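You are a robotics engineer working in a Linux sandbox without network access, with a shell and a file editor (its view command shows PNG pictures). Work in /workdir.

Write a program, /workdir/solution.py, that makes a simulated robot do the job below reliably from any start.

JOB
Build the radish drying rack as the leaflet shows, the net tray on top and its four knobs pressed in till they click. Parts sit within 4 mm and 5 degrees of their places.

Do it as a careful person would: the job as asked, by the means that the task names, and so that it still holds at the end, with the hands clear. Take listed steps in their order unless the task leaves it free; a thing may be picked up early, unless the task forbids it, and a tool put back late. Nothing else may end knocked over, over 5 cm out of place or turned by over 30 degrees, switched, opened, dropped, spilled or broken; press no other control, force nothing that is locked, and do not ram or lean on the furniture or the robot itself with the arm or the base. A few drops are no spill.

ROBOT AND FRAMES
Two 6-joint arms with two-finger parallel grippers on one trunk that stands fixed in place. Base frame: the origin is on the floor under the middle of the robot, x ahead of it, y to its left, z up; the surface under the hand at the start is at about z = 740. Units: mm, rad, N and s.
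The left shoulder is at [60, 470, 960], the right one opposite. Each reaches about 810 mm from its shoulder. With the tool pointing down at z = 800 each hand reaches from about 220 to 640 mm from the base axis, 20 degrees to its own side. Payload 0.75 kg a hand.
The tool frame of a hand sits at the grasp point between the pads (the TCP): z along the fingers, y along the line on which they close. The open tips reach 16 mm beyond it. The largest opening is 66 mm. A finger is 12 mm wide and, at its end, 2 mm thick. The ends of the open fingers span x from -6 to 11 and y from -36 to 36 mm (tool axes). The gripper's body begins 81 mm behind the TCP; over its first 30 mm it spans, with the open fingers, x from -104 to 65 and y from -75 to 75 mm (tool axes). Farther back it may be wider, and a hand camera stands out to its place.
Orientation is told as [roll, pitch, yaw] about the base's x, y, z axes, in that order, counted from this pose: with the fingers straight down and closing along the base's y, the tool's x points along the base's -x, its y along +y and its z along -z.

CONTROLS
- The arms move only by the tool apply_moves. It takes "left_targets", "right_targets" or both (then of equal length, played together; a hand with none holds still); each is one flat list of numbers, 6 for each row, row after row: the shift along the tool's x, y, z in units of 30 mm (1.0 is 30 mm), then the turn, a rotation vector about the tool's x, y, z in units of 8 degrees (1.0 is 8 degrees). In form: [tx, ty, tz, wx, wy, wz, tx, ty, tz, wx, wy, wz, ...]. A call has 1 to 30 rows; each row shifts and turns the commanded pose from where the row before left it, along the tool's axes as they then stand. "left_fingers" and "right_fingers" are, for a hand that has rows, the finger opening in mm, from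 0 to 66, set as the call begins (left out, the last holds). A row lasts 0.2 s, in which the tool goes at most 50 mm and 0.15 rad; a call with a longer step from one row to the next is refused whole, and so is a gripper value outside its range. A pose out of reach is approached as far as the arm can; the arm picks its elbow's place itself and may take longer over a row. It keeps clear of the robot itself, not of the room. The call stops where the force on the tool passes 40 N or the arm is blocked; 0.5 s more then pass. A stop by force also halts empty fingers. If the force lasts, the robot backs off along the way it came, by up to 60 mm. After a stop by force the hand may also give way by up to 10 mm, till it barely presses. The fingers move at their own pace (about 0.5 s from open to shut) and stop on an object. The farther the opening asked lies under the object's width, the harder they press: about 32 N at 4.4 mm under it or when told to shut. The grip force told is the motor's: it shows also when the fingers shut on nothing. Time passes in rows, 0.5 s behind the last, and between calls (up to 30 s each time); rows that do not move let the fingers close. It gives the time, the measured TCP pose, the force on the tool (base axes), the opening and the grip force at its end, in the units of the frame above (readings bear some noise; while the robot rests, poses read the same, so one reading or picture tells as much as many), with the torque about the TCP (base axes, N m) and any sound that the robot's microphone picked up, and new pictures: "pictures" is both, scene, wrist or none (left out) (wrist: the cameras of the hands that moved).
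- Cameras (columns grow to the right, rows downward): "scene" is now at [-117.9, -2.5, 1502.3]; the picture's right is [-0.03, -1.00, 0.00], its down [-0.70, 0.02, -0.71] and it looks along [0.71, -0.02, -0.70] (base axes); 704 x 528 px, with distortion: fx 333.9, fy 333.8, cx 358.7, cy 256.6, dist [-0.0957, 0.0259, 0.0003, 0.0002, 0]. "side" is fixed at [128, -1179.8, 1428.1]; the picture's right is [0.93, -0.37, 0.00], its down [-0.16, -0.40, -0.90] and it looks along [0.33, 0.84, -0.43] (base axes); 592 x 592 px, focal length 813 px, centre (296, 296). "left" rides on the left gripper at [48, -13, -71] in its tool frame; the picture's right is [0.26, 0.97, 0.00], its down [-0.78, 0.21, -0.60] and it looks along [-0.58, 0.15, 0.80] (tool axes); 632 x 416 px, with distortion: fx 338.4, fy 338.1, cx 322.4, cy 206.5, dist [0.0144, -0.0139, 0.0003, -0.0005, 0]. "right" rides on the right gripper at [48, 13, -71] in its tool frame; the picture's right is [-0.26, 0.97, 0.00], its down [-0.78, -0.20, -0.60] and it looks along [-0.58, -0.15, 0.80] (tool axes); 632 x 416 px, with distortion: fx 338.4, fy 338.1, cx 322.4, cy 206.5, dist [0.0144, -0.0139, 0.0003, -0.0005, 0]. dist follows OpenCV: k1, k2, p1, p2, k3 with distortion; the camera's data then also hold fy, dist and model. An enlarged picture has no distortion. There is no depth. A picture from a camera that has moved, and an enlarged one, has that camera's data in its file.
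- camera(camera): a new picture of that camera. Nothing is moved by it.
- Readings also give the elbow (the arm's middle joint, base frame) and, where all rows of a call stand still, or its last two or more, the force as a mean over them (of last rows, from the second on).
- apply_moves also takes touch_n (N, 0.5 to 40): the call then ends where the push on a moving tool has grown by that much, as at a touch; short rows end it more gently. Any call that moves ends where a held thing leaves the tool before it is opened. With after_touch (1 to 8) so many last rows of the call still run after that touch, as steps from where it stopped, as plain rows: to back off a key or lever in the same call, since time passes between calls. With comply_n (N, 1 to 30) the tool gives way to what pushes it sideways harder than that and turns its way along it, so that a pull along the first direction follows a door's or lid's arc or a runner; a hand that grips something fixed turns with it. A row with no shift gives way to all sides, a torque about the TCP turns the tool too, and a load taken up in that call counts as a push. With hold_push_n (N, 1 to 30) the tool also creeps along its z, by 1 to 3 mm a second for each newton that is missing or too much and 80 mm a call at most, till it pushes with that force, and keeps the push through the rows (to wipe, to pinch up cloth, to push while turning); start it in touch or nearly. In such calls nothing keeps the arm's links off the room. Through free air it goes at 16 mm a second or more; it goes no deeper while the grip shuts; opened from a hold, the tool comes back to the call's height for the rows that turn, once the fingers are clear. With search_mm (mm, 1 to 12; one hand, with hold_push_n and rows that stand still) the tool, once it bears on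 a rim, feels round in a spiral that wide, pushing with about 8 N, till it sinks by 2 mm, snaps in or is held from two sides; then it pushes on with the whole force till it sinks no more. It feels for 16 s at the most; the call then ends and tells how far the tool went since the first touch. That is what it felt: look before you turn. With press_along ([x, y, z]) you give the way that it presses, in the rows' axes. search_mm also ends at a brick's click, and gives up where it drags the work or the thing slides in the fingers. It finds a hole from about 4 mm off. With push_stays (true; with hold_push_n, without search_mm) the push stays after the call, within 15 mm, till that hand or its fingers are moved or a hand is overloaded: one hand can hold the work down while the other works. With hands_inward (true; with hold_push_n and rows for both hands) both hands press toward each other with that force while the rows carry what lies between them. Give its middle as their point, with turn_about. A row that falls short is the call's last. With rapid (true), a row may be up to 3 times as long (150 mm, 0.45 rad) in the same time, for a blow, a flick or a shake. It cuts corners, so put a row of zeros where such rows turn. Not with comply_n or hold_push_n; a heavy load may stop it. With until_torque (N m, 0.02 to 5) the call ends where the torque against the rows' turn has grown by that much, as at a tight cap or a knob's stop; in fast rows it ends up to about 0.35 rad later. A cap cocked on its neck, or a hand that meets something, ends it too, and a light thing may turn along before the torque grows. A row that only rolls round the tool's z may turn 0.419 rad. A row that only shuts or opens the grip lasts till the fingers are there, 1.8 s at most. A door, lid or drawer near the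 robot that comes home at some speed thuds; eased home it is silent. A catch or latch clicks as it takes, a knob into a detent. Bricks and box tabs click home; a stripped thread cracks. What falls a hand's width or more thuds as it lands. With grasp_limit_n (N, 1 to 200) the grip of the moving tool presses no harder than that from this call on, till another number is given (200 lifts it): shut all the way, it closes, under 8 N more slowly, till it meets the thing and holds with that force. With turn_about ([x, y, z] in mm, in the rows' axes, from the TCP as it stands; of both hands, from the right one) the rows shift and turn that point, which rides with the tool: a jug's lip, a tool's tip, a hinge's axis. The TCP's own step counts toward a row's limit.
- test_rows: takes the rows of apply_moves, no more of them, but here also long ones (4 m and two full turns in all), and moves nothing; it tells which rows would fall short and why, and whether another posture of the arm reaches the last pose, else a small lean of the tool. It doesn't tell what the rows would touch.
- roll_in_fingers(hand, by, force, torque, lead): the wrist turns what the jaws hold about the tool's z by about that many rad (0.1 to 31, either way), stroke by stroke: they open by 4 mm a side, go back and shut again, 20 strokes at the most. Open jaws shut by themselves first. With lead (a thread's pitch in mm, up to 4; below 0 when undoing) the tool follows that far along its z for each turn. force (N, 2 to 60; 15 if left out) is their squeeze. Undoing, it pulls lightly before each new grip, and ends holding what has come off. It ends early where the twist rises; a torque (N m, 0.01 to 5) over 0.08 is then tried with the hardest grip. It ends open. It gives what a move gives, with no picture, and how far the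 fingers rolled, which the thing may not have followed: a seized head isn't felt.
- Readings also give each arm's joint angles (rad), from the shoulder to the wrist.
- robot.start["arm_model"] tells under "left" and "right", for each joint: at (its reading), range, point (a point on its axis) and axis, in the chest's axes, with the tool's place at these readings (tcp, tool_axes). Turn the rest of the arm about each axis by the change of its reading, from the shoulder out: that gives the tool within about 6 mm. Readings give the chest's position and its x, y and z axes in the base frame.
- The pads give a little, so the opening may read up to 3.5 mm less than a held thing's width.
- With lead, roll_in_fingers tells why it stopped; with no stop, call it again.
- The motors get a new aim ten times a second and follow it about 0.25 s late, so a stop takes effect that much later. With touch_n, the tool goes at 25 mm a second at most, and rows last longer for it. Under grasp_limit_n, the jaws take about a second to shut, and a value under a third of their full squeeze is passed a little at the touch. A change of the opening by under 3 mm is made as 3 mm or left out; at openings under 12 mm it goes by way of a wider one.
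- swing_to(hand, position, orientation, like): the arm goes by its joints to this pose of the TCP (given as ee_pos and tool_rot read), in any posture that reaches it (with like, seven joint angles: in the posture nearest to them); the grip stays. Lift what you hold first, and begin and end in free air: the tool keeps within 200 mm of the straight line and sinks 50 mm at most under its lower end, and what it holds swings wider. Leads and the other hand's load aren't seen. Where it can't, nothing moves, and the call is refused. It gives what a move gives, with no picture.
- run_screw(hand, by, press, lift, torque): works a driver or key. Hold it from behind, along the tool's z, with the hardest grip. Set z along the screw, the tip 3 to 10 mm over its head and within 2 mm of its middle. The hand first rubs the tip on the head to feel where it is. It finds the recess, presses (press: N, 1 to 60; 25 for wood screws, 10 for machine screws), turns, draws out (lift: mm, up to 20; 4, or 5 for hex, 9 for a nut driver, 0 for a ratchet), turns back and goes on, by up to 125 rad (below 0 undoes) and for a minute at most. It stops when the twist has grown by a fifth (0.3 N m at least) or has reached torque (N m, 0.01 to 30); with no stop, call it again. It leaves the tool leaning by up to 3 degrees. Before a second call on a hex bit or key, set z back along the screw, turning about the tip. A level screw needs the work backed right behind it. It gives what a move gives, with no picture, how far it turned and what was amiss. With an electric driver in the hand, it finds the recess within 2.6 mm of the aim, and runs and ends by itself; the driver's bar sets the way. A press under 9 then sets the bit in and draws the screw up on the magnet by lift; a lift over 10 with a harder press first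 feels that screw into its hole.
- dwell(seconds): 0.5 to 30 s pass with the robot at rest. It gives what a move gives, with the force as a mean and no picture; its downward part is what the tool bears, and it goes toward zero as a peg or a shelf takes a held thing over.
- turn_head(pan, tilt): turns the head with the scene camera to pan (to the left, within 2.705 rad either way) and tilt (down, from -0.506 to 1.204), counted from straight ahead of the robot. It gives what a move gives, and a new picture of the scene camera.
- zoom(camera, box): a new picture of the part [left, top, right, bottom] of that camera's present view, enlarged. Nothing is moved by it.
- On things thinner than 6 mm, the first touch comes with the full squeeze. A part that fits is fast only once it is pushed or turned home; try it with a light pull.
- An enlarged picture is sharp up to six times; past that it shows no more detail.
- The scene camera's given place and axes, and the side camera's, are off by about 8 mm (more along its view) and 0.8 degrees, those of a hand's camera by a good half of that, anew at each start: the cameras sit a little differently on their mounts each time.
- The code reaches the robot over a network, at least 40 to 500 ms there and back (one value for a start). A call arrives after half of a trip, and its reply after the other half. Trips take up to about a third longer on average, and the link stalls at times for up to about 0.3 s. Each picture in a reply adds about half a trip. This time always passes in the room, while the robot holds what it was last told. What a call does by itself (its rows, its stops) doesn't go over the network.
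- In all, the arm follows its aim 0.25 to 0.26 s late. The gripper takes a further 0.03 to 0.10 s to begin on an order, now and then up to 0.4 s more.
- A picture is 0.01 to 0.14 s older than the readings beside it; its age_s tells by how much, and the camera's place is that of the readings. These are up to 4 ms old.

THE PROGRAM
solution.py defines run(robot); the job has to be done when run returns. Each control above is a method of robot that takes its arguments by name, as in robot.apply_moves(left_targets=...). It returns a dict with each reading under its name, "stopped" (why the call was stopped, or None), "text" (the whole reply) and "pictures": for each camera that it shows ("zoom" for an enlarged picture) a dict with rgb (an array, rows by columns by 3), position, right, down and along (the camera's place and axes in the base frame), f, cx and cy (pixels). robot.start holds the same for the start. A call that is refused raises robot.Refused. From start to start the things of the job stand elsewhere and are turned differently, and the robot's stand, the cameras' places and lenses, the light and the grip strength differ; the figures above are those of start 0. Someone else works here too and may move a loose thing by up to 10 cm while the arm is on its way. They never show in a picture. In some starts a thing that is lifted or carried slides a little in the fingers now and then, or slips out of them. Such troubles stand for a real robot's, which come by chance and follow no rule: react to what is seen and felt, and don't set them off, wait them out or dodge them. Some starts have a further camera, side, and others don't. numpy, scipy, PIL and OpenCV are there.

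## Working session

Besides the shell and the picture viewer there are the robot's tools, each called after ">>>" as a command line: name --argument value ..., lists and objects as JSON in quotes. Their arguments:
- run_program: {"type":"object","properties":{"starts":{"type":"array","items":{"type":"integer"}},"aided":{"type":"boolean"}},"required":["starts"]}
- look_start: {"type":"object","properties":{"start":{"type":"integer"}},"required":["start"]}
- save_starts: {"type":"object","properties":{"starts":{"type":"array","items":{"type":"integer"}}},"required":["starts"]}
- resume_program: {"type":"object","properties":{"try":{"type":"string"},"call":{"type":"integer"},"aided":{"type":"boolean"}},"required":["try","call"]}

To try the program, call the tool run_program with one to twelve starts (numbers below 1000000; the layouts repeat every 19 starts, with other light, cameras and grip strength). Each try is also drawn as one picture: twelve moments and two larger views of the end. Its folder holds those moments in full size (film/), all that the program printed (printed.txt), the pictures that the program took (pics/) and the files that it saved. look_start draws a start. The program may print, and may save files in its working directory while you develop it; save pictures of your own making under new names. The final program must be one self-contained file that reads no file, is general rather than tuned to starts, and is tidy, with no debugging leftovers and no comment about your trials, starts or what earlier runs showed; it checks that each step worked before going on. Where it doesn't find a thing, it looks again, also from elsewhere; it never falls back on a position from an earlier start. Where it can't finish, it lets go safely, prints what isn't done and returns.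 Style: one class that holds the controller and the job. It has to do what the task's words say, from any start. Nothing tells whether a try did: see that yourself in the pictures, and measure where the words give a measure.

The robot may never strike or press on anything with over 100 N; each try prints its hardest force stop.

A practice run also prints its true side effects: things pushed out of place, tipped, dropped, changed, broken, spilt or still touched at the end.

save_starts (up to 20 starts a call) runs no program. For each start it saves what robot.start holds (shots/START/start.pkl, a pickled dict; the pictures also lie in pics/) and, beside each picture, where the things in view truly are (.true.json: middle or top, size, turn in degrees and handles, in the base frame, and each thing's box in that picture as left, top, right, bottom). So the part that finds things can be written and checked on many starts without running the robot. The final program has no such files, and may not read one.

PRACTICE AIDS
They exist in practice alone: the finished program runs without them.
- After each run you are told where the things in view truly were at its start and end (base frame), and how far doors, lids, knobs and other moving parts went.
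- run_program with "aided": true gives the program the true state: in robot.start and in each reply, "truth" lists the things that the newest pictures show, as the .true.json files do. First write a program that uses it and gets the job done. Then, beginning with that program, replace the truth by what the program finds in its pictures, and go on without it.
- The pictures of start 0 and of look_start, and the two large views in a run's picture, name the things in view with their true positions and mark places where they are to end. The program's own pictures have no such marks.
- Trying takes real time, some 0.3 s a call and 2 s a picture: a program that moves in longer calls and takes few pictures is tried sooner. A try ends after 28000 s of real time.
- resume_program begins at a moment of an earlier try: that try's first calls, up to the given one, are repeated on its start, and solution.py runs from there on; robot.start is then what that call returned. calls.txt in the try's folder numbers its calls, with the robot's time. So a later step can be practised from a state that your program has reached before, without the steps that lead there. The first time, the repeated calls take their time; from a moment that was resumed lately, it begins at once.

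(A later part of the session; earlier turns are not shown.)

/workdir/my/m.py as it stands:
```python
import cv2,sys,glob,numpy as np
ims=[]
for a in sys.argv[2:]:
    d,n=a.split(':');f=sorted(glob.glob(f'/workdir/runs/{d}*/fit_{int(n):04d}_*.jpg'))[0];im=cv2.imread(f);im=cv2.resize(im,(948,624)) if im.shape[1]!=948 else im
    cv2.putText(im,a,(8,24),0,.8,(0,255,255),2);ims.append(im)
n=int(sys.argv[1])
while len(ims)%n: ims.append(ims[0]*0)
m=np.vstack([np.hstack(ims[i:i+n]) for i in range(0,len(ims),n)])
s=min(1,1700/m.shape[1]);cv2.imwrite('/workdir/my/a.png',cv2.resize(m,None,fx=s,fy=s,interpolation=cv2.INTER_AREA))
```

```bash
cd /workdir && python my/m.py 3 069_start94:362 069_start94:379 069_start94:600 069_start94:608 069_start94:618 069_start94:1052; head -4 runs/069_start94/dbg.txt | cut -c1-200; grep -E "look l" runs/069_start94/dbg.txt | awk -F'[][ ]' '$2<470' | cut -c1-150
```

```text
[10 14s] survey {} net tray 506,-444,0; slatted tray 702,342,0; drip tray 468,-23,0; board 458,187,0; board 510,-212,0; knob 379,131,12; knob 393,-172,12; knob 581,134,12; knob 670,119,12 built 1
[26 74s] calibrated left 7 res 2.1 1.5 0.7 0.1 0.1 0.2 err -0.1 -0.7 0.1 2.1 1.4 -1.4 | -2.0 3.0 5.4 0.1 0.7 -0.0
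[44 131s] calibrated right 7 res 0.9 0.5 1.2 0.1 0.2 0.0 err 1.3 -0.1 -0.3 -2.3 -3.0 -2.3 | -7.9 4.4 -0.1 -0.1 0.2 0.2
[49 138s] survey {} net tray 506,-444,0; slatted tray 702,342,0; drip tray 468,-23,0; board 458,187,0; board 511,-212,-0; knob 378,132,12; knob 393,-172,12; knob 581,134,12; knob 670,119,12 built 1
[52 178s]   look l knob rel -1.8 0.7 0.4 moved -1.7 0.8 0.0 a=0.95/95 all=0.95/95 
[60 186s]   look l   hold 0.0 0.2 -0.1 -0.0 -0.0 -0.0 a=0.01/93
[63 196s]   look l   hold -0.2 -0.1 -0.1 0.0 -0.1 -0.0 a=0.00/91
[78 210s]   look l knob rel -2.7 7.2 -0.8 moved -2.4 6.6 0.0 a=0.92/88 all=0.92/88 
[124 348s]   look l post rel -0.7 0.2 0.9 moved -0.7 0.4 0.0 a=1.00/76 all=1.00/258 
[132 357s]   look l   hold 0.5 3.6 -1.0 -0.9 -0.1 0.4 a=0.81/97
[134 362s]   look l drip tray rel 0.7 -0.7 0.6 moved 0.5 -0.6 -0.0 a=0.91/175 all=0.91/175  hold 0.0 0.1 0.1 0.0 0.2 -0.0 a=0.88/133
[143 371s]   look l drip tray rel -0.1 0.0 0.3 moved -0.2 0.1 -0.0 a=0.89/180 all=0.89/180  hold 0.1 0.1 0.1 0.1 0.2 -0.2 a=0.87/133
[151 378s]   look l drip tray rel 0.9 -0.3 -0.1 moved 0.4 -0.1 0.0 a=0.95/164 all=0.95/164  hold -0.1 0.0 0.1 0.0 -0.1 0.1 a=0.94/134
[160 386s]   look l drip tray rel -0.2 0.0 0.2 moved -0.2 0.1 -0.0 a=0.93/177 all=0.93/177  hold -0.1 0.1 0.0 0.2 0.3 -0.1 a=0.89/134
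[167 392s]   look l   hold -0.0 -0.1 0.0 -0.1 -0.1 0.2 a=0.82/125
[171 397s]   look l drip tray rel 0.5 -0.1 0.3 moved 0.2 -0.0 0.0 a=0.92/193 all=0.92/193 LEAN 0.1 true t0 z801 sway  went 0.8 -0.2 -20.6 h 0.5  hold 
[174 401s]   look l post rel -0.3 -0.0 0.1 moved -0.5 0.2 -0.0 a=0.76/114 all=0.87/279 
[176 404s]   look l post rel -0.9 4.6 0.9 moved -0.9 4.4 0.0 a=0.98/87 all=0.83/228 
[186 414s]   look l   hold 0.7 2.7 -0.6 1.0 -0.1 -0.3 a=0.86/123
[188 418s]   look l drip tray rel 0.3 0.3 0.8 moved -0.2 0.5 0.0 a=0.82/314 all=0.82/319  hold 0.4 -0.2 0.4 -0.6 0.1 0.9 a=0.71/108
[196 425s]   look l drip tray rel -0.4 0.2 0.2 moved -0.4 0.1 -0.0 a=0.86/266 all=0.86/266  hold 0.1 -0.0 0.0 -0.0 0.1 -0.1 a=0.75/108
[203 432s]   look l   hold -0.1 0.0 -0.4 0.1 -0.1 -0.0 a=0.67/102
[207 437s]   look l drip tray rel 1.6 -0.8 2.7 moved 0.2 -0.2 0.0 a=0.68/202 all=0.68/202 LEAN 0.7 true t0 z801 sway 0 went -0.5 0.3 -22.7 h -1.3  hol
[210 441s]   look l post rel 0.2 -0.1 -0.4 moved 0.1 0.2 0.2 a=0.68/107 all=0.84/360 
[288 555s]   look l slatted tray rel -3.1 -1.4 0.6 moved -2.0 -1.3 -0.0 a=0.80/530 all=0.80/530 
[298 568s]   look l   hold -0.6 0.1 -0.2 -0.3 0.3 1.2 a=0.82/435
[301 576s]   look l drip tray rel -1.0 0.3 0.4 moved -1.3 0.2 0.0 a=0.91/444 all=0.88/1473  hold 0.5 -0.1 3.0 -0.4 -0.1 0.3 a=0.90/375
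[309 583s]   look l drip tray rel -0.2 0.1 0.1 moved -0.2 -0.2 -0.0 a=0.94/402 all=0.89/1404  hold -0.0 -0.0 0.0 -0.0 0.0 0.0 a=0.90/352
[322 597s]   look l slatted tray rel 0.2 0.0 -0.3 moved 0.2 0.0 0.0 a=0.91/437 all=0.89/504 
[329 619s]   look l post rel -0.1 -0.9 0.3 moved 0.1 -0.8 0.1 a=0.99/101 all=0.92/147 
[338 628s]   look l   hold 0.8 3.8 -1.5 1.5 -0.2 -0.5 a=0.96/134
[340 632s]   look l slatted tray rel 0.9 -0.5 0.7 moved 0.8 -0.4 0.0 a=0.88/203 all=0.86/212  hold 0.0 -0.0 -0.0 0.0 -0.1 -0.1 a=0.89/128
[346 637s]   look l slatted tray rel -0.1 0.1 -0.2 moved -0.3 0.1 -0.0 a=0.89/227 all=0.89/240  hold 0.0 -0.0 -0.0 -0.1 0.1 0.1 a=0.87/131
[352 642s]   look l   hold 0.1 0.0 0.1 0.1 -0.1 -0.1 a=0.74/122
[356 648s]   look l slatted tray rel -0.1 0.1 0.4 moved -0.3 0.3 -0.0 a=0.88/271 all=0.87/294 LEAN 0.1 true t0 z891 sway 0000 went -0.3 0.6 -16.4 h -0
[359 652s]   look l post rel 0.4 -0.4 -0.3 moved 0.3 -0.3 -0.0 a=0.76/111 all=0.84/361 
[362 664s]   look l knob rel -0.8 -4.3 1.2 moved -0.8 -3.9 0.0 a=0.54/84 all=0.54/84 
[379 704s]   look l knob rel -2.3 -1.2 0.2 moved -2.0 -1.1 -0.0 a=0.66/101 all=0.66/101 
[393 735s]   look l post rel -1.3 -0.5 1.4 moved -1.4 -0.4 0.1 a=1.00/106 all=0.91/258 
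[400 743s]   look l   hold -0.3 3.8 -0.4 1.9 -0.6 -0.4 a=0.77/146
[402 748s]   look l slatted tray rel -0.2 -0.5 0.4 moved -0.4 -0.4 0.0 a=0.75/317 all=0.72/515  hold -0.8 -0.1 0.9 -0.7 1.0 0.2 a=0.69/45
[411 756s]   look l slatted tray rel 0.1 -0.3 0.3 moved 0.0 -0.2 0.0 a=0.76/310 all=0.77/501  hold 0.5 0.3 -0.3 0.3 -0.5 -0.3 a=0.57/49
[419 762s]   look l   hold 0.0 0.1 -0.1 0.1 -0.1 -0.1 a=0.30/53
[423 768s]   look l slatted tray rel 0.1 -0.2 1.0 moved -0.2 0.2 0.0 a=0.77/268 all=0.79/461 LEAN 0.7 true t0 z891 sway 00000 went 1.0 -3.1 -19.6 h 1.
[426 772s]   look l post rel 0.2 -0.5 -0.2 moved 0.0 -0.4 0.0 a=0.23/35 all=0.74/683 
[435 799s]   look l knob rel 0.0 -2.4 0.8 moved -0.1 -2.0 -0.0 a=0.89/80 all=0.89/80 
[450 836s]   look l knob rel 0.2 -0.8 1.0 moved 0.0 -0.8 0.0 a=0.82/109 all=0.82/109 
```

View /workdir/my/a.png

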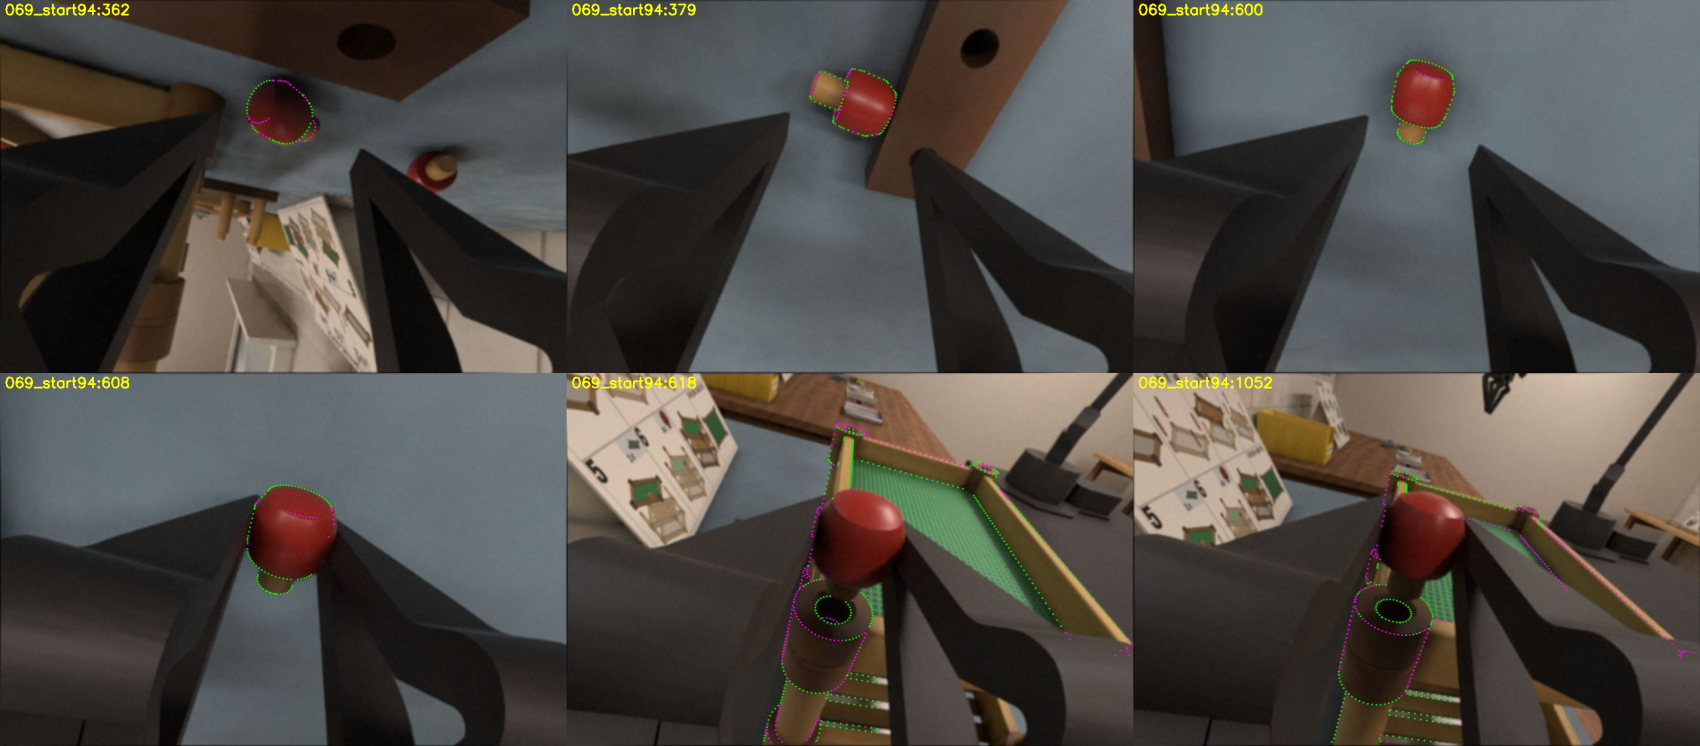

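```bash
cd /workdir; ls; wc -l src/*; ls runs | tail -20
```

```text
all.txt
build.py
dev
my
pics
runs
shots
solution.py
src
src0
src1
src2
src3
start0
   19 src/0_head.py
  105 src/a_geometry.py
  125 src/b_shapes.py
  243 src/c_vision.py
  135 src/d_parts.py
  212 src/dd_search.py
  169 src/e_arms.py
   80 src/f_room.py
  184 src/g_plans.py
  733 src/h_job.py
 2005 total
063_start90
063_start91
063_start92
063_start93
064_start88
065_start88
066_start88
067_start88
068_start88
068_start89
068_start91
068_start93
069_start88
069_start89
069_start91
069_start94
069_start95
069_start96
069_start97
069_start98
```

```bash
cd /workdir; sed -n 1,520p src/h_job.py
```

```text
# ---------------------------------------------------------------- the job

STEPS = [("drip tray", "drip tray"), ("lower posts", "post"), ("slatted tray", "slatted tray"),
         ("upper posts", "post"), ("net tray", "net tray"), ("knobs", "knob")]  # name, kind of part
PATIENCE = 8  # troubles without a part being added
WORKTOP = [(x, y, TABLE_Z) for x in (190, 800) for y in (-760, 760)] + [(600, 0, 1000)]
SITES = [pose((x, y, TABLE_Z), about_z(turn)) for x in range(440, 561, 20) for y in range(-260, 261, 15)
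         for turn in np.radians(np.arange(0, 180, 15))]
LOOKOUTS = [(520, 330, -1.4), (330, 200, -0.3), (330, 420, 0.3), (560, 260, -0.7)]  # x, y, heading on the left side
TRAY_LOOKOUTS = [(20, 190, 0, 0, 0), (-110, 150, 0, 28, 0), (-20, 170, 0, 15, 80), (0, 190, 0, 30, 160),
                 (-20, 170, 0, 15, -80), (-40, 170, 1.3, 25, 0), (-40, 170, -1.3, 25, 0)]  # ahead, up, turn, tilt, roll
RESISTANCE = 6.5  # N; a larger upward force tells that the hand or its load rests on something
TOUCH = 3.6  # N; on the way down, so much more than the load's weight tells that it has met something
SLIDING = 2.3  # N; the lightest grip slides along a post
CAUTION = np.array([0.08, 0.08, 0.02])
LEAD = 0.4  # a hand that meets resistance strays outward, so it aims this much short
LEANS = {"post": 1.3, "knob": 2.0} | dict.fromkeys(TRAYS, 1.5)  # degrees; let go leaning more, a part may jump out
FRESH_HOLD = spread(2, 2)  # how well it is known where a part lies in the fingers that have just shut on it
KNOB_PROUD = 2.3  # a knob that has not clicked stands this much above its seat


class RackBuilder:
    """Drives both arms and builds the rack. A step that goes wrong raises RuntimeError."""

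    def __init__(self, robot):
        self.robot = robot
        self.arms = [make_arm("left"), make_arm("right")]
        self.head, self.head_picture = frame(np.eye(4)), None
        self.lens = frame(np.eye(4), self.head)
        self.things, self.fence, self.table = [], np.zeros((0, 3)), None
        self.awkward, self.missed, self.clicked, self.snapped = [], [], set(), False
        self.site, self.surveyed, self.calibrated = None, False, False
        self.step, self.setbacks = 0, 0
        self.read(robot.start)
        for arm in self.arms:
            arm.aim = arm.q.copy()

    # ------------------------------------------------------------ moving

    def read(self, reply):
        heard = str(reply.get("heard", ""))
        self.snapped |= "snap" in heard
        self.surveyed &= "thud" not in heard
        for arm in self.arms:
            turn = Rotation.from_euler("xyz", reply[f"{arm.name}_tool_rot"]).as_matrix() @ TOOL_DOWN
            arm.q = backward(pose(reply[f"{arm.name}_ee_pos"] - arm.shoulder, turn))
            arm.width = reply[f"{arm.name}_gripper_width"]
            arm.force = np.array(reply.get(f"{arm.name}_mean force", reply[f"{arm.name}_ft_force"]))
            arm.hand.T = hand_pose(arm, arm.q)
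            for side, finger in zip((-1, 1), arm.fingers):
                finger.T = pose((0, side * arm.width / 2, 0))

    def send(self, arm, aims, opening=None, **options):
        """Takes the commanded pose through these joint aims."""
        aims = [q for a, b in zip([arm.aim] + aims, aims) for q in joint_line(a, b, 48, eased=False)]
        if opening is not None:
            options[f"{arm.name}_fingers"] = opening
        for first in range(0, len(aims), 30):
            batch = aims[first:first + 30]
            options[f"{arm.name}_targets"] = rows_between([arm.aim] + batch).ravel().tolist()
            reply = self.robot.apply_moves(**options)
            self.read(reply)
            halted = reply["stopped"] or "out of reach" in reply["text"]
            arm.aim = arm.q.copy() if halted else batch[-1]
            if halted:
                arm.way, arm.sag = np.zeros(6), np.zeros(6)
            if arm.held and arm.width < WIDTHS[arm.held.kind] / 2:
                self.things.remove(arm.held)
                lost, arm.held = arm.held, None
                raise RuntimeError(f"the {lost.kind} slipped out of the {arm.name} hand")
            if halted:
                raise RuntimeError(f"the {arm.name} arm stopped: {reply['stopped'] or 'out of reach'}")
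        return reply

    def drive(self, arm, path, **options):
        """Moves the joints along a path through free air, each aimed ahead by its friction."""
        q, aims = arm.q, []
        for goal in path:
            arm.way = np.where(np.abs(goal - q) > 1e-4, np.sign(goal - q), arm.way)
            q = goal
            aims.append(aim_for(arm, q))
        self.send(arm, aims, **options)
        arm.sag += 0.5 * (q - arm.q)

    def slide(self, arm, point, goal, step=5.0, height_weight=1.0, caution=0.004):
        """Takes a point of the hand straight to goal. The command only shifts, as small turns get lost."""
        start, first = carry(arm.hand.T, point), arm.q
        q, aims = arm.q, [arm.aim]
        count = int(np.linalg.norm(goal - start) / step) + 1
        for place in np.linspace(start, goal, count + 1)[1:]:
            aim = backward(shifted(forward(aims[-1]), shift_for(arm, q, arm.way, point, place, height_weight, caution)))
            if aim is None:
                raise RuntimeError(f"the {arm.name} arm cannot reach")
            aim = aims[-1] + wrap(aim - aims[-1])
            moved, arm.way = give_way(arm.way, aim - aims[-1], friction(arm, q))
            q = q + moved
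            aims.append(aim)
        self.send(arm, aims[1:])
        unforeseen = (np.abs(q - first) < 1e-4) & (np.abs(arm.q - first) > 0.002)
        arm.way = np.where(unforeseen, np.sign(arm.q - first), arm.way)

    def settle(self, arm, point, goal, height=1.5, tries=5):
        """Brings a point of the hand onto goal, in height to within height; gives how far it stays above."""
        for _ in range(tries):
            miss = goal - carry(arm.hand.T, point)
            if np.hypot(*miss[:2]) < 0.7 and abs(miss[2]) < height or miss[2] < 0 and arm.force[2] > RESISTANCE:
                break
            self.slide(arm, point, goal, 12, 0.7 / height)
        return (carry(arm.hand.T, point) - goal)[2]

    def lift(self, arm, point, by):
        """Raises a point of the hand straight up, the first part of the way with care."""
        start = carry(arm.hand.T, point)
        for height in (5, 11, by, by):
            if carry(arm.hand.T, point)[2] < start[2] + height - 3:
                self.slide(arm, point, start + height * UP, 4)

    def square_up(self, arm, T, tolerance):
        """Turns the hand to T, first a little aside so that the last turn is large enough to be followed."""
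        for _ in range(4):
            miss = rotation_vector(T[:3, :3] @ arm.hand.T[:3, :3].T)
            if np.linalg.norm(miss / np.radians(tolerance)) < 1:
                break
            goal = self.reach(arm, T)
            arm.sag += arm.aim - aim_for(arm, arm.q)
            self.drive(arm, [goal + (0, -0.004, 0, 0, 0.03, 0), goal])

    def reach(self, arm, T):
        q = joints_for(arm, T)
        if q is None:
            raise RuntimeError(f"the {arm.name} arm cannot reach")
        return q

    def points(self, *left_out):
        return obstacles([thing for thing in self.things if thing not in left_out], self.fence)

    def travel(self, arm, T, **options):
        """Takes the hand to T, clear of everything."""
        arm.slack = np.eye(4)
        path = route(arm, self.reach(arm, T), self.points(arm.held))
        if path is None:
            raise RuntimeError(f"there is no free way for the {arm.name} arm")
        self.drive(arm, path, **options)

    def visit(self, arm, T):
        """Takes the empty hand to a lookout; tells whether there was room for it."""
        q = joints_for(arm, T, 0.05)
        if q is None or clearance(arm, q, self.points(), 66) < SAFE_GAP + 5:
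            return False
        self.travel(arm, T, opening=66)
        return True

    def set_fingers(self, arm, opening):
        self.send(arm, [arm.aim] * 2, opening=opening, **({} if opening else {"grasp_limit_n": 200}))

    def park(self, *arms):
        """Takes the arms out of each other's way and out of the head's view."""
        for arm in arms:
            T = pose((330, 640 * arm.side, 1060), leaning(0.56 * arm.side, 0))
            if arm.held:
                T = hand_pose(arm, raised(arm, np.r_[0.56 * arm.side, arm.q[1:]], 1060, 0))
            if np.linalg.norm(place_of(arm.hand) - T[:3, 3]) < 40:
                continue
            if route(arm, self.reach(arm, T), self.points(arm.held)) is None:
                self.drive(arm, joint_line(arm.q, raised(arm, arm.q, place_of(arm.hand)[2] + 70, 0), 15))
            self.travel(arm, T)

    def make_way(self, arm):
        self.park(*(other for other in self.arms if other is not arm))

    # ------------------------------------------------------------ seeing

    def hand_view(self, arm):
        return make_view(self.send(arm, [arm.aim], pictures="wrist")["pictures"][arm.name], arm.camera)

    def head_view(self, points, lens):
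        """A sharp view of the region round the points, put together from enlarged pictures."""
        picture = self.head_picture
        local = carry(inverse(self.head.T), points)
        pixels = picture["f"] * local[:, :2] / local[:, 2:] + (picture["cx"], picture["cy"])
        (left, top), (right, bottom) = np.clip([pixels.min(0) - 6, pixels.max(0) + 6], 0, picture["rgb"].shape[1::-1])
        cuts = np.linspace(left, right, int(0.7 * (right - left) / (bottom - top)) + 2)
        boxes = [(max(left, a - 4), top, min(right, b + 4), bottom) for a, b in zip(cuts, cuts[1:])]
        tiles = [self.robot.zoom(camera="scene", box=[int(v) for v in box])["pictures"]["zoom"] for box in boxes]
        return make_view(stitch(tiles), lens)

    def turn_head(self, pan):
        self.head_picture = self.robot.turn_head(pan=pan, tilt=0.85)["pictures"]["scene"]
        self.head.T = camera_pose(self.head_picture)

    def calibrate_head(self):
        """Finds how the scene camera sits on its mount from the trays, which lie flat and are of known size."""
        self.turn_head(0.0)
        self.lens.T = np.eye(4)
        view, trays = balance(self.head_view(WORKTOP, self.lens)), []
        table = table_cells(view)[1]
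        for kind in TRAYS[::-1]:
            tray = part(kind, seek_tray(view, trays, table, kind, 0))
            if agreement(fit([view], [tray], [(tray, spread(6, (1, 1, 3)))])[0])[0] > 0.55:
                trays.append(part(kind, pose((*tray.T[:2, 3], TABLE_Z), about_z(bearing(tray.T[:, 0])))))
        for _ in range(2):
            fit([view], trays, [(self.lens, spread(8, 0.8))] + [(t, leeway(t, 15, 3)) for t in trays], search=False)

    def missing(self, kind):
        return COUNTS[kind] - len(of_kind(self.things, kind))

    def gather(self, view, hands):
        """Adds the posts and knobs that lie about in a view, as far as any are missing."""
        for kind in ("knob", "post"):
            for _ in range(self.missing(kind)):
                self.things += find_stray(view, self.things + hands, self.table, kind)

    def survey(self):
        """Finds all parts anew, and what else stands on the table."""
        self.park(*self.arms)
        held = [arm.held for arm in self.arms if arm.held]
        boards = [board.T for board in of_kind(self.things, "board")]
        for pan in (0.0, 0.15, -0.15):
            self.turn_head(pan)
            view = balance(self.head_view(WORKTOP, self.lens))
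            bare, table = table_cells(view)
            things = find_kit(view, table, [kind for kind in TRAYS if not of_kind(held, kind)], boards)
            lacking = [kind for kind in TRAYS + ["board"] if len(of_kind(things + held, kind)) < COUNTS[kind]]
            if not lacking:
                break
        else:
            raise RuntimeError(f"the {lacking[0]} is not to be seen")
        foreign = clutter(view, things, bare)
        self.things, self.table, self.fence = things + held, table & ~foreign, fence_round(foreign)
        self.gather(view, [])
        if not held:
            self.search_closely()
        self.awkward = [thing for thing in of_kind(self.things, "post", "knob") if thing.parent is None]
        self.surveyed = True

    def search_closely(self):
        """Looks with the hand cameras, from several sides, for posts and knobs that the head cannot see."""
        for arm, (x, y, heading) in itertools.product(self.arms, LOOKOUTS):
            if self.calibrated and (self.missing("post") > 0 or self.missing("knob") > 0):
                self.make_way(arm)
                if self.visit(arm, pose((x, y * arm.side, 1050), leaning(heading * arm.side, 0))):
                    view = self.hand_view(arm)
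                    fit([view], self.things + arm.fingers, [(arm.hand, spread(3, 0.6))], wanted=self.things)
                    self.gather(balance(view), arm.fingers)

    def calibrate_arm(self, arm, tray):
        """Finds where the camera sits on the hand, and the arm's errors, from pictures of a tray."""
        arm.sightings, arm.errors = [], np.zeros(18)
        heading = bearing(place_of(tray) - arm.shoulder)
        near = max(0.0, np.linalg.norm((place_of(tray) - arm.shoulder)[:2]) - 500)
        for ahead, height, turn, tilt, roll in TRAY_LOOKOUTS:
            place = place_of(tray) + about_z(heading) @ (ahead - near, 0, height)
            if not self.visit(arm, pose(place, leaning(heading + turn, tilt, roll))):
                continue
            view = self.hand_view(arm)
            if not arm.sightings:
                for doubt in (spread((3, 3, 6), 0.4), spread(1, 0.3)):
                    fit([view], arm.fingers, [(arm.camera, doubt)])
            doubt = spread(*((14, 3.5), (8, 2.5), (5, 1.5))[min(len(arm.sightings), 2)])
            groups, left = fit([view], self.things + arm.fingers, [(arm.hand, doubt)], wanted=self.things)
            share, count = agreement(groups)
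            if share > 0.7 and count > 60:
                arm.sightings.append((arm.q, arm.hand.T, left[0] + spread(0.5, 0.12)))
                learn_errors(arm)
            arm.hand.T = hand_pose(arm, arm.q)

    def calibrate(self):
        """Calibrates the head, then each arm over its nearest tray; again if that was moved meanwhile."""
        self.park(*self.arms)
        self.calibrate_head()
        self.survey()
        arms = self.arms
        for _ in range(3):
            trays = [min(of_kind(self.things, *TRAYS), key=lambda t: np.linalg.norm(place_of(t) - arm.shoulder))
                     for arm in arms]
            for arm, tray in zip(arms, trays):
                self.make_way(arm)
                self.calibrate_arm(arm, tray)
            self.survey()
            arms = [arm for arm, tray in zip(arms, trays) if len(arm.sightings) < 4
                    or np.linalg.norm(place_of(of_kind(self.things, tray.kind)[0]) - place_of(tray)) > 3]
            if not arms:
                self.calibrated = True
                return self.search_closely()
        raise RuntimeError(f"the {arms[0].name} arm could not be calibrated")

    def check_hold(self, arm, view):
        """Sees how the load sits in the fingers; it may have slid or turned between them."""
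        thing, hold, results = arm.held, arm.held.T, []
        for handicap, doubt in ((0, thing.doubt), (0.05, FRESH_HOLD), (0.1, spread((7, 1.5, 7), (2, 12, 2)))):
            thing.parent, thing.T = frame(np.eye(4), arm.hand), hold
            groups, left = fit([view], self.things + arm.fingers, [(thing.parent, doubt)], wanted=[thing])
            attach(thing, arm.hand)
            results.append((agreement(groups)[0] - handicap, thing.T, left[0] + spread(0.2, 0.2)))
        _, thing.T, thing.doubt = max(results, key=lambda result: result[0])

    def look(self, arm, target, play=1.0):
        """Corrects from fresh pictures where the hand, its load and a target are; play scales the target's own doubt."""
        views = [self.hand_view(arm)]
        if arm.held:
            self.check_hold(arm, views[0])
        if target is None:
            return
        root = lineage(target)[-1]
        group = family(self.things, root)
        wanted, free = list(group), [(arm.hand, spread(1.5, 0.4)), (root, leeway(root, 5, 2))]
        if target is not root:
            free.append((target, play * spread((0.6, 0.6, 0.4), (0.4, 0.4, 0.3) if target.kind in TRAYS else (1.5, 1.5, 0))))
        if arm.held and arm.held.kind in TRAYS:
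            lens = frame(np.eye(4), self.lens)
            views.append(self.head_view(skins([target, arm.held]), lens))
            wanted.append(arm.held)
            free += [(lens, spread(2, 0.1)), (arm.held, spread(0.5, 0.3))]
        groups, _ = fit(views, self.things + arm.fingers + [arm.body], free, wanted)
        if agreement(groups, group)[0] < 0.5 or agreement(groups, [target])[0] < 0.4:
            raise RuntimeError(f"the {target.kind} is not where it was")
        arm.slack = inverse(modelled_pose(arm, arm.q, arm.errors)) @ arm.hand.T

    # ------------------------------------------------------------ handling

    def plan(self, thing, goal):
        for arm in self.arms:
            arm.slack = np.eye(4)
        points = self.points(thing)
        return best_move(takings(self.arms, thing, points), goal, points, min(1.0, 0.4 * self.setbacks))

    def seize(self, arm, thing, hold):
        """Grips a thing so that it has the pose hold in the hand."""
        self.missed.append(place_of(thing))
        self.travel(arm, world(thing) @ inverse(hold) @ pose(-BACK_OFF * UP), opening=opening_for(part(thing.kind, hold)))
        self.look(arm, thing)
        T = world(thing) @ inverse(hold)
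        self.square_up(arm, T @ pose((5 - BACK_OFF) * UP), 1.2)
        self.slide(arm, TCP, carry(T, -20 * UP), 10)
        self.slide(arm, TCP, T[:3, 3] + 2 * UP, 7)
        self.settle(arm, TCP, T[:3, 3], 1.0, 3)
        self.set_fingers(arm, 0)
        if not -3.5 < arm.width - WIDTHS[thing.kind] < 1.5 + 11 * abs(hold[1, 2]):
            raise RuntimeError(f"the {arm.name} hand did not get hold of the {thing.kind}")
        thing.origin, thing.doubt, arm.held, self.snapped = world(thing), FRESH_HOLD, thing, False
        self.awkward, self.missed = [other for other in self.awkward if other is not thing], self.missed[:-1]
        attach(thing, arm.hand)

    def release(self, arm, seat, T):
        """Lets go of the load, which then has the pose T in the frame of seat, and draws the hand back."""
        thing, arm.held = arm.held, None
        if thing:
            opening, thing.parent, thing.T = opening_for(thing), seat, T
            self.set_fingers(arm, opening)
            self.slide(arm, TCP, carry(arm.hand.T, -BACK_OFF * UP), 10)

    def glide(self, arm, point, goal, heights, slant):
        """Lowers a point of the hand by these heights above goal till it bears on something; gives where it is from goal.

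        It steers by slant times its drop at the most, for joints that turn back make the hand jump.
        """
        limit = RESISTANCE if arm.held.kind == "knob" and heights[0] < 12 else TOUCH - WEIGHTS[arm.held.kind]
        for height in heights:
            here = carry(arm.hand.T, point)
            aside, drop = (goal - here) * (1, 1, 0), here[2] - goal[2] - height
            if drop > 0.5:
                aside = unit(aside) * min(np.linalg.norm(aside), slant * drop)
                self.slide(arm, point, here + aside - drop * UP, 12, 0.5, CAUTION * (1 if slant > 0.3 else 3))
            if arm.force[2] > limit:
                self.send(arm, [arm.aim] * 4)
            if arm.force[2] > limit:
                break
        return carry(arm.hand.T, point) - goal

    def bear(self, arm, force):
        """Bears down on what the hand has met; the command shifts as the soft joints give, so the hand stays put."""
        motion = jacobian(arm.q)[:3]
        shift = -force * motion @ (motion[2] / STIFFNESS)
        self.send(arm, [backward(shifted(forward(arm.aim), share * shift)) for share in (0.3, 0.65, 1)])

    def lower(self, arm, seat, goal, lean):
        """Brings the load gently down to goal in the seat's frame; tells whether it sits there within lean degrees."""
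        thing = arm.held

        def target(height):
            return shifted(world(frame(goal, seat)), height * UP)

        def glide(heights, slant):
            inward = LEAD * unit((arm.shoulder - place_of(arm.hand)) * (1, 1, 0))
            return self.glide(arm, carry(thing.T, foot(thing)), carry(target(0), foot(thing)) + inward, heights, slant)

        def in_line(miss, within):
            return np.hypot(*miss[:2]) < within and angle_between(world(thing)[:3, 2], target(0)[:3, 2]) < lean

        self.settle(arm, carry(thing.T, foot(thing)), carry(target(HOVER), foot(thing)), 4.0, 2)
        self.square_up(arm, target(HOVER) @ inverse(thing.T), (0.5, 0.5, 0.25) if thing.kind in TRAYS else 0.5)
        if seat is None:
            glide((20, 15, 10, 6, 3, 1, -1, -3), 0.4)
            return True
        if thing.kind == "post":
            self.send(arm, [arm.aim] * 2, grasp_limit_n=1)
        glide((20, 18, 16.5), 0.8)
        self.look(arm, seat)
        if not in_line(glide((15.5, 14.3, 13), 0.6), lean):
            return False
        miss = glide((11, 9, 7, 5), 0.25)
        if thing.kind == "post":
            return self.stroke(arm, seat, goal, lean)
        if miss[2] > 9 or glide((2.6, 0.5, 0.5), 0.1)[2] > 2.3:
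            return False
        self.bear(arm, WEIGHTS[thing.kind] + 0.5)
        return True

    def stroke(self, arm, seat, goal, lean):
        """Slides a light grip straight down a post, which seats it and sets it upright; tells whether it then stands so."""
        post, points, socket = arm.held, self.points(arm.held), frame(goal, seat)
        self.look(arm, None)
        if (place_of(post) - place_of(socket))[2] > 7.5:
            return False
        level = inverse(post.T)[2, 3] * UP
        grip = carry(post.T, level)
        self.glide(arm, grip, carry(world(socket), level), (2.6, 0.5), 0.1)
        for length in (15, 6, 4):
            lowest = self.reach(arm, shifted(arm.hand.T, -(length + 1) * UP))
            if clearance(arm, lowest, points, opening_for(post)) > 1:
                self.slide(arm, grip, carry(arm.hand.T, grip) - length * UP, 1.5, 0.5, 10 * CAUTION)
                post.T, post.doubt = inverse(arm.hand.T) @ world(socket), FRESH_HOLD
                self.look(arm, seat)
                if angle_between(world(post)[:3, 2], world(socket)[:3, 2]) < lean:
                    return True
        return False

    def draw_out(self, arm, seat, goal):
        """Lifts the load straight up till it is clear of its seat."""
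        if arm.held:
            height = (world(arm.held) - world(frame(goal, seat)))[2, 3]
            self.lift(arm, carry(arm.held.T, foot(arm.held)), HOVER - height)
            self.set_fingers(arm, 0)

    def leave(self, arm, seat, goal):
        """Leaves the load at goal, a pose in the frame of seat (None: on the table), and checks that it sits there."""
        thing = arm.held
        for attempt in range(6):
            arm.slack, hold = np.eye(4), thing.T
            lean, whim = LEANS[thing.kind] * (1 + 0.09 * attempt), 0.7 * (self.setbacks + attempt // 2)
            T = best_leaving(arm, thing.kind, hold, world(frame(goal, seat)), self.points(thing), whim)[1]
            if T is None:
                raise RuntimeError(f"the {thing.kind} cannot be set down as it is held")
            goal = inverse(world(frame(np.eye(4), seat))) @ T @ hold
            self.travel(arm, shifted(T, HOVER * UP))
            self.look(arm, seat)
            seated = False
            try:
                seated = angle_between(hold[:3, 2], thing.T[:3, 2]) < 5 and self.lower(arm, seat, goal, lean)
            finally:
                if not seated:
                    self.draw_out(arm, seat, goal)
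            if seated:
                break
        else:
            raise RuntimeError(f"the {thing.kind} does not go into its place")
        self.release(arm, seat, goal)
        self.look(arm, thing, 4.0)
        off = inverse(goal) @ thing.T
        if seat and (np.linalg.norm(off[:3, 3]) > 3 or angle_between(off[:3, 2], UP) > (2 if thing.kind in TRAYS else 4)):
            attach(thing, None)
        elif seat and seat.kind in TRAYS:
            self.setbacks = 0

    def move(self, plan, seat, goal):
        if plan.cost == np.inf:
            raise RuntimeError("a part cannot be brought to its place")
        arm, thing = plan.arm, plan.thing
        self.make_way(arm)
        if not arm.held:
            self.seize(arm, thing, plan.hold)
            self.lift(arm, carry(thing.T, foot(thing)), HOVER)
            self.look(arm, None)
        self.leave(arm, seat, goal)

    def press(self, knob):
        """Presses a knob down with the shut fingers, ever harder, till it clicks."""
        points, options = self.points(knob), []
        for arm, tilt in itertools.product(self.arms, range(0, 57, 8)):
            arm.slack = np.eye(4)
            top = carry(world(knob), KNOB_HEAD * UP)
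            poses = [pose(top) @ spin @ pose(turn=leaning(0, tilt)) @ pose(-FINGERTIP) for spin in SPINS]
            cost, T = best_station(arm, poses, points, None, 0.7 * self.setbacks)
            options.append((cost + tilt / 25 + np.linalg.norm(place_of(arm.hand) - top) / 2000, arm, T))
        _, arm, T = min(options, key=lambda option: option[0])
        if T is None:
            raise RuntimeError("a knob cannot be reached from above")
        self.make_way(arm)
        self.travel(arm, shifted(T, HOVER * UP), opening=30)
        self.look(arm, knob, 2.0)
        self.set_fingers(arm, 0)
        top = carry(world(knob), KNOB_HEAD * UP)
        self.slide(arm, FINGERTIP, top + 5 * UP, 4)
        self.settle(arm, FINGERTIP, top + 2 * UP, 1.0)
        aims, motion, trim = [arm.aim], jacobian(arm.q), np.zeros(3)
        for push in np.arange(4, 52, 3.5):
            aims.append(aims[0] - push * motion[2] / STIFFNESS[1] + np.linalg.inv(motion)[:, :3] @ trim)
            self.send(arm, aims[-1:])
            trim += 0.7 * (top - carry(arm.hand.T, FINGERTIP)) * (1, 1, 0)
            if self.snapped or arm.force[2] > 35.5:
                break
        self.send(arm, aims[::-1])
        self.lift(arm, FINGERTIP, HOVER)
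        if not self.snapped:
            raise RuntimeError("a knob does not click")
        self.snapped, self.setbacks = False, 0

    # ------------------------------------------------------------ building

    def loose(self, kind):
        """The parts of a kind that are not in the rack: one that is in a hand, or else all."""
        held = of_kind([arm.held for arm in self.arms if arm.held], kind)
        return held or [thing for thing in of_kind(self.things, kind) if lineage(thing)[-1].kind != TRAYS[0]]

    def choose_site(self, base, knob_cost):
        """A pose for the rack that both arms reach well, if possible where its base stands now."""
        knobs, trays = self.loose("knob"), of_kind(self.things, *TRAYS)
        around = np.r_[self.fence, skins(of_kind(self.things, "board", *TRAYS[1:]))]
        around = around[np.unique(np.round(around[:, :2] / 6), axis=0, return_index=True)[1]]
        options = [(0.0, base.T)] + [(1.5, T) for T in SITES]
```

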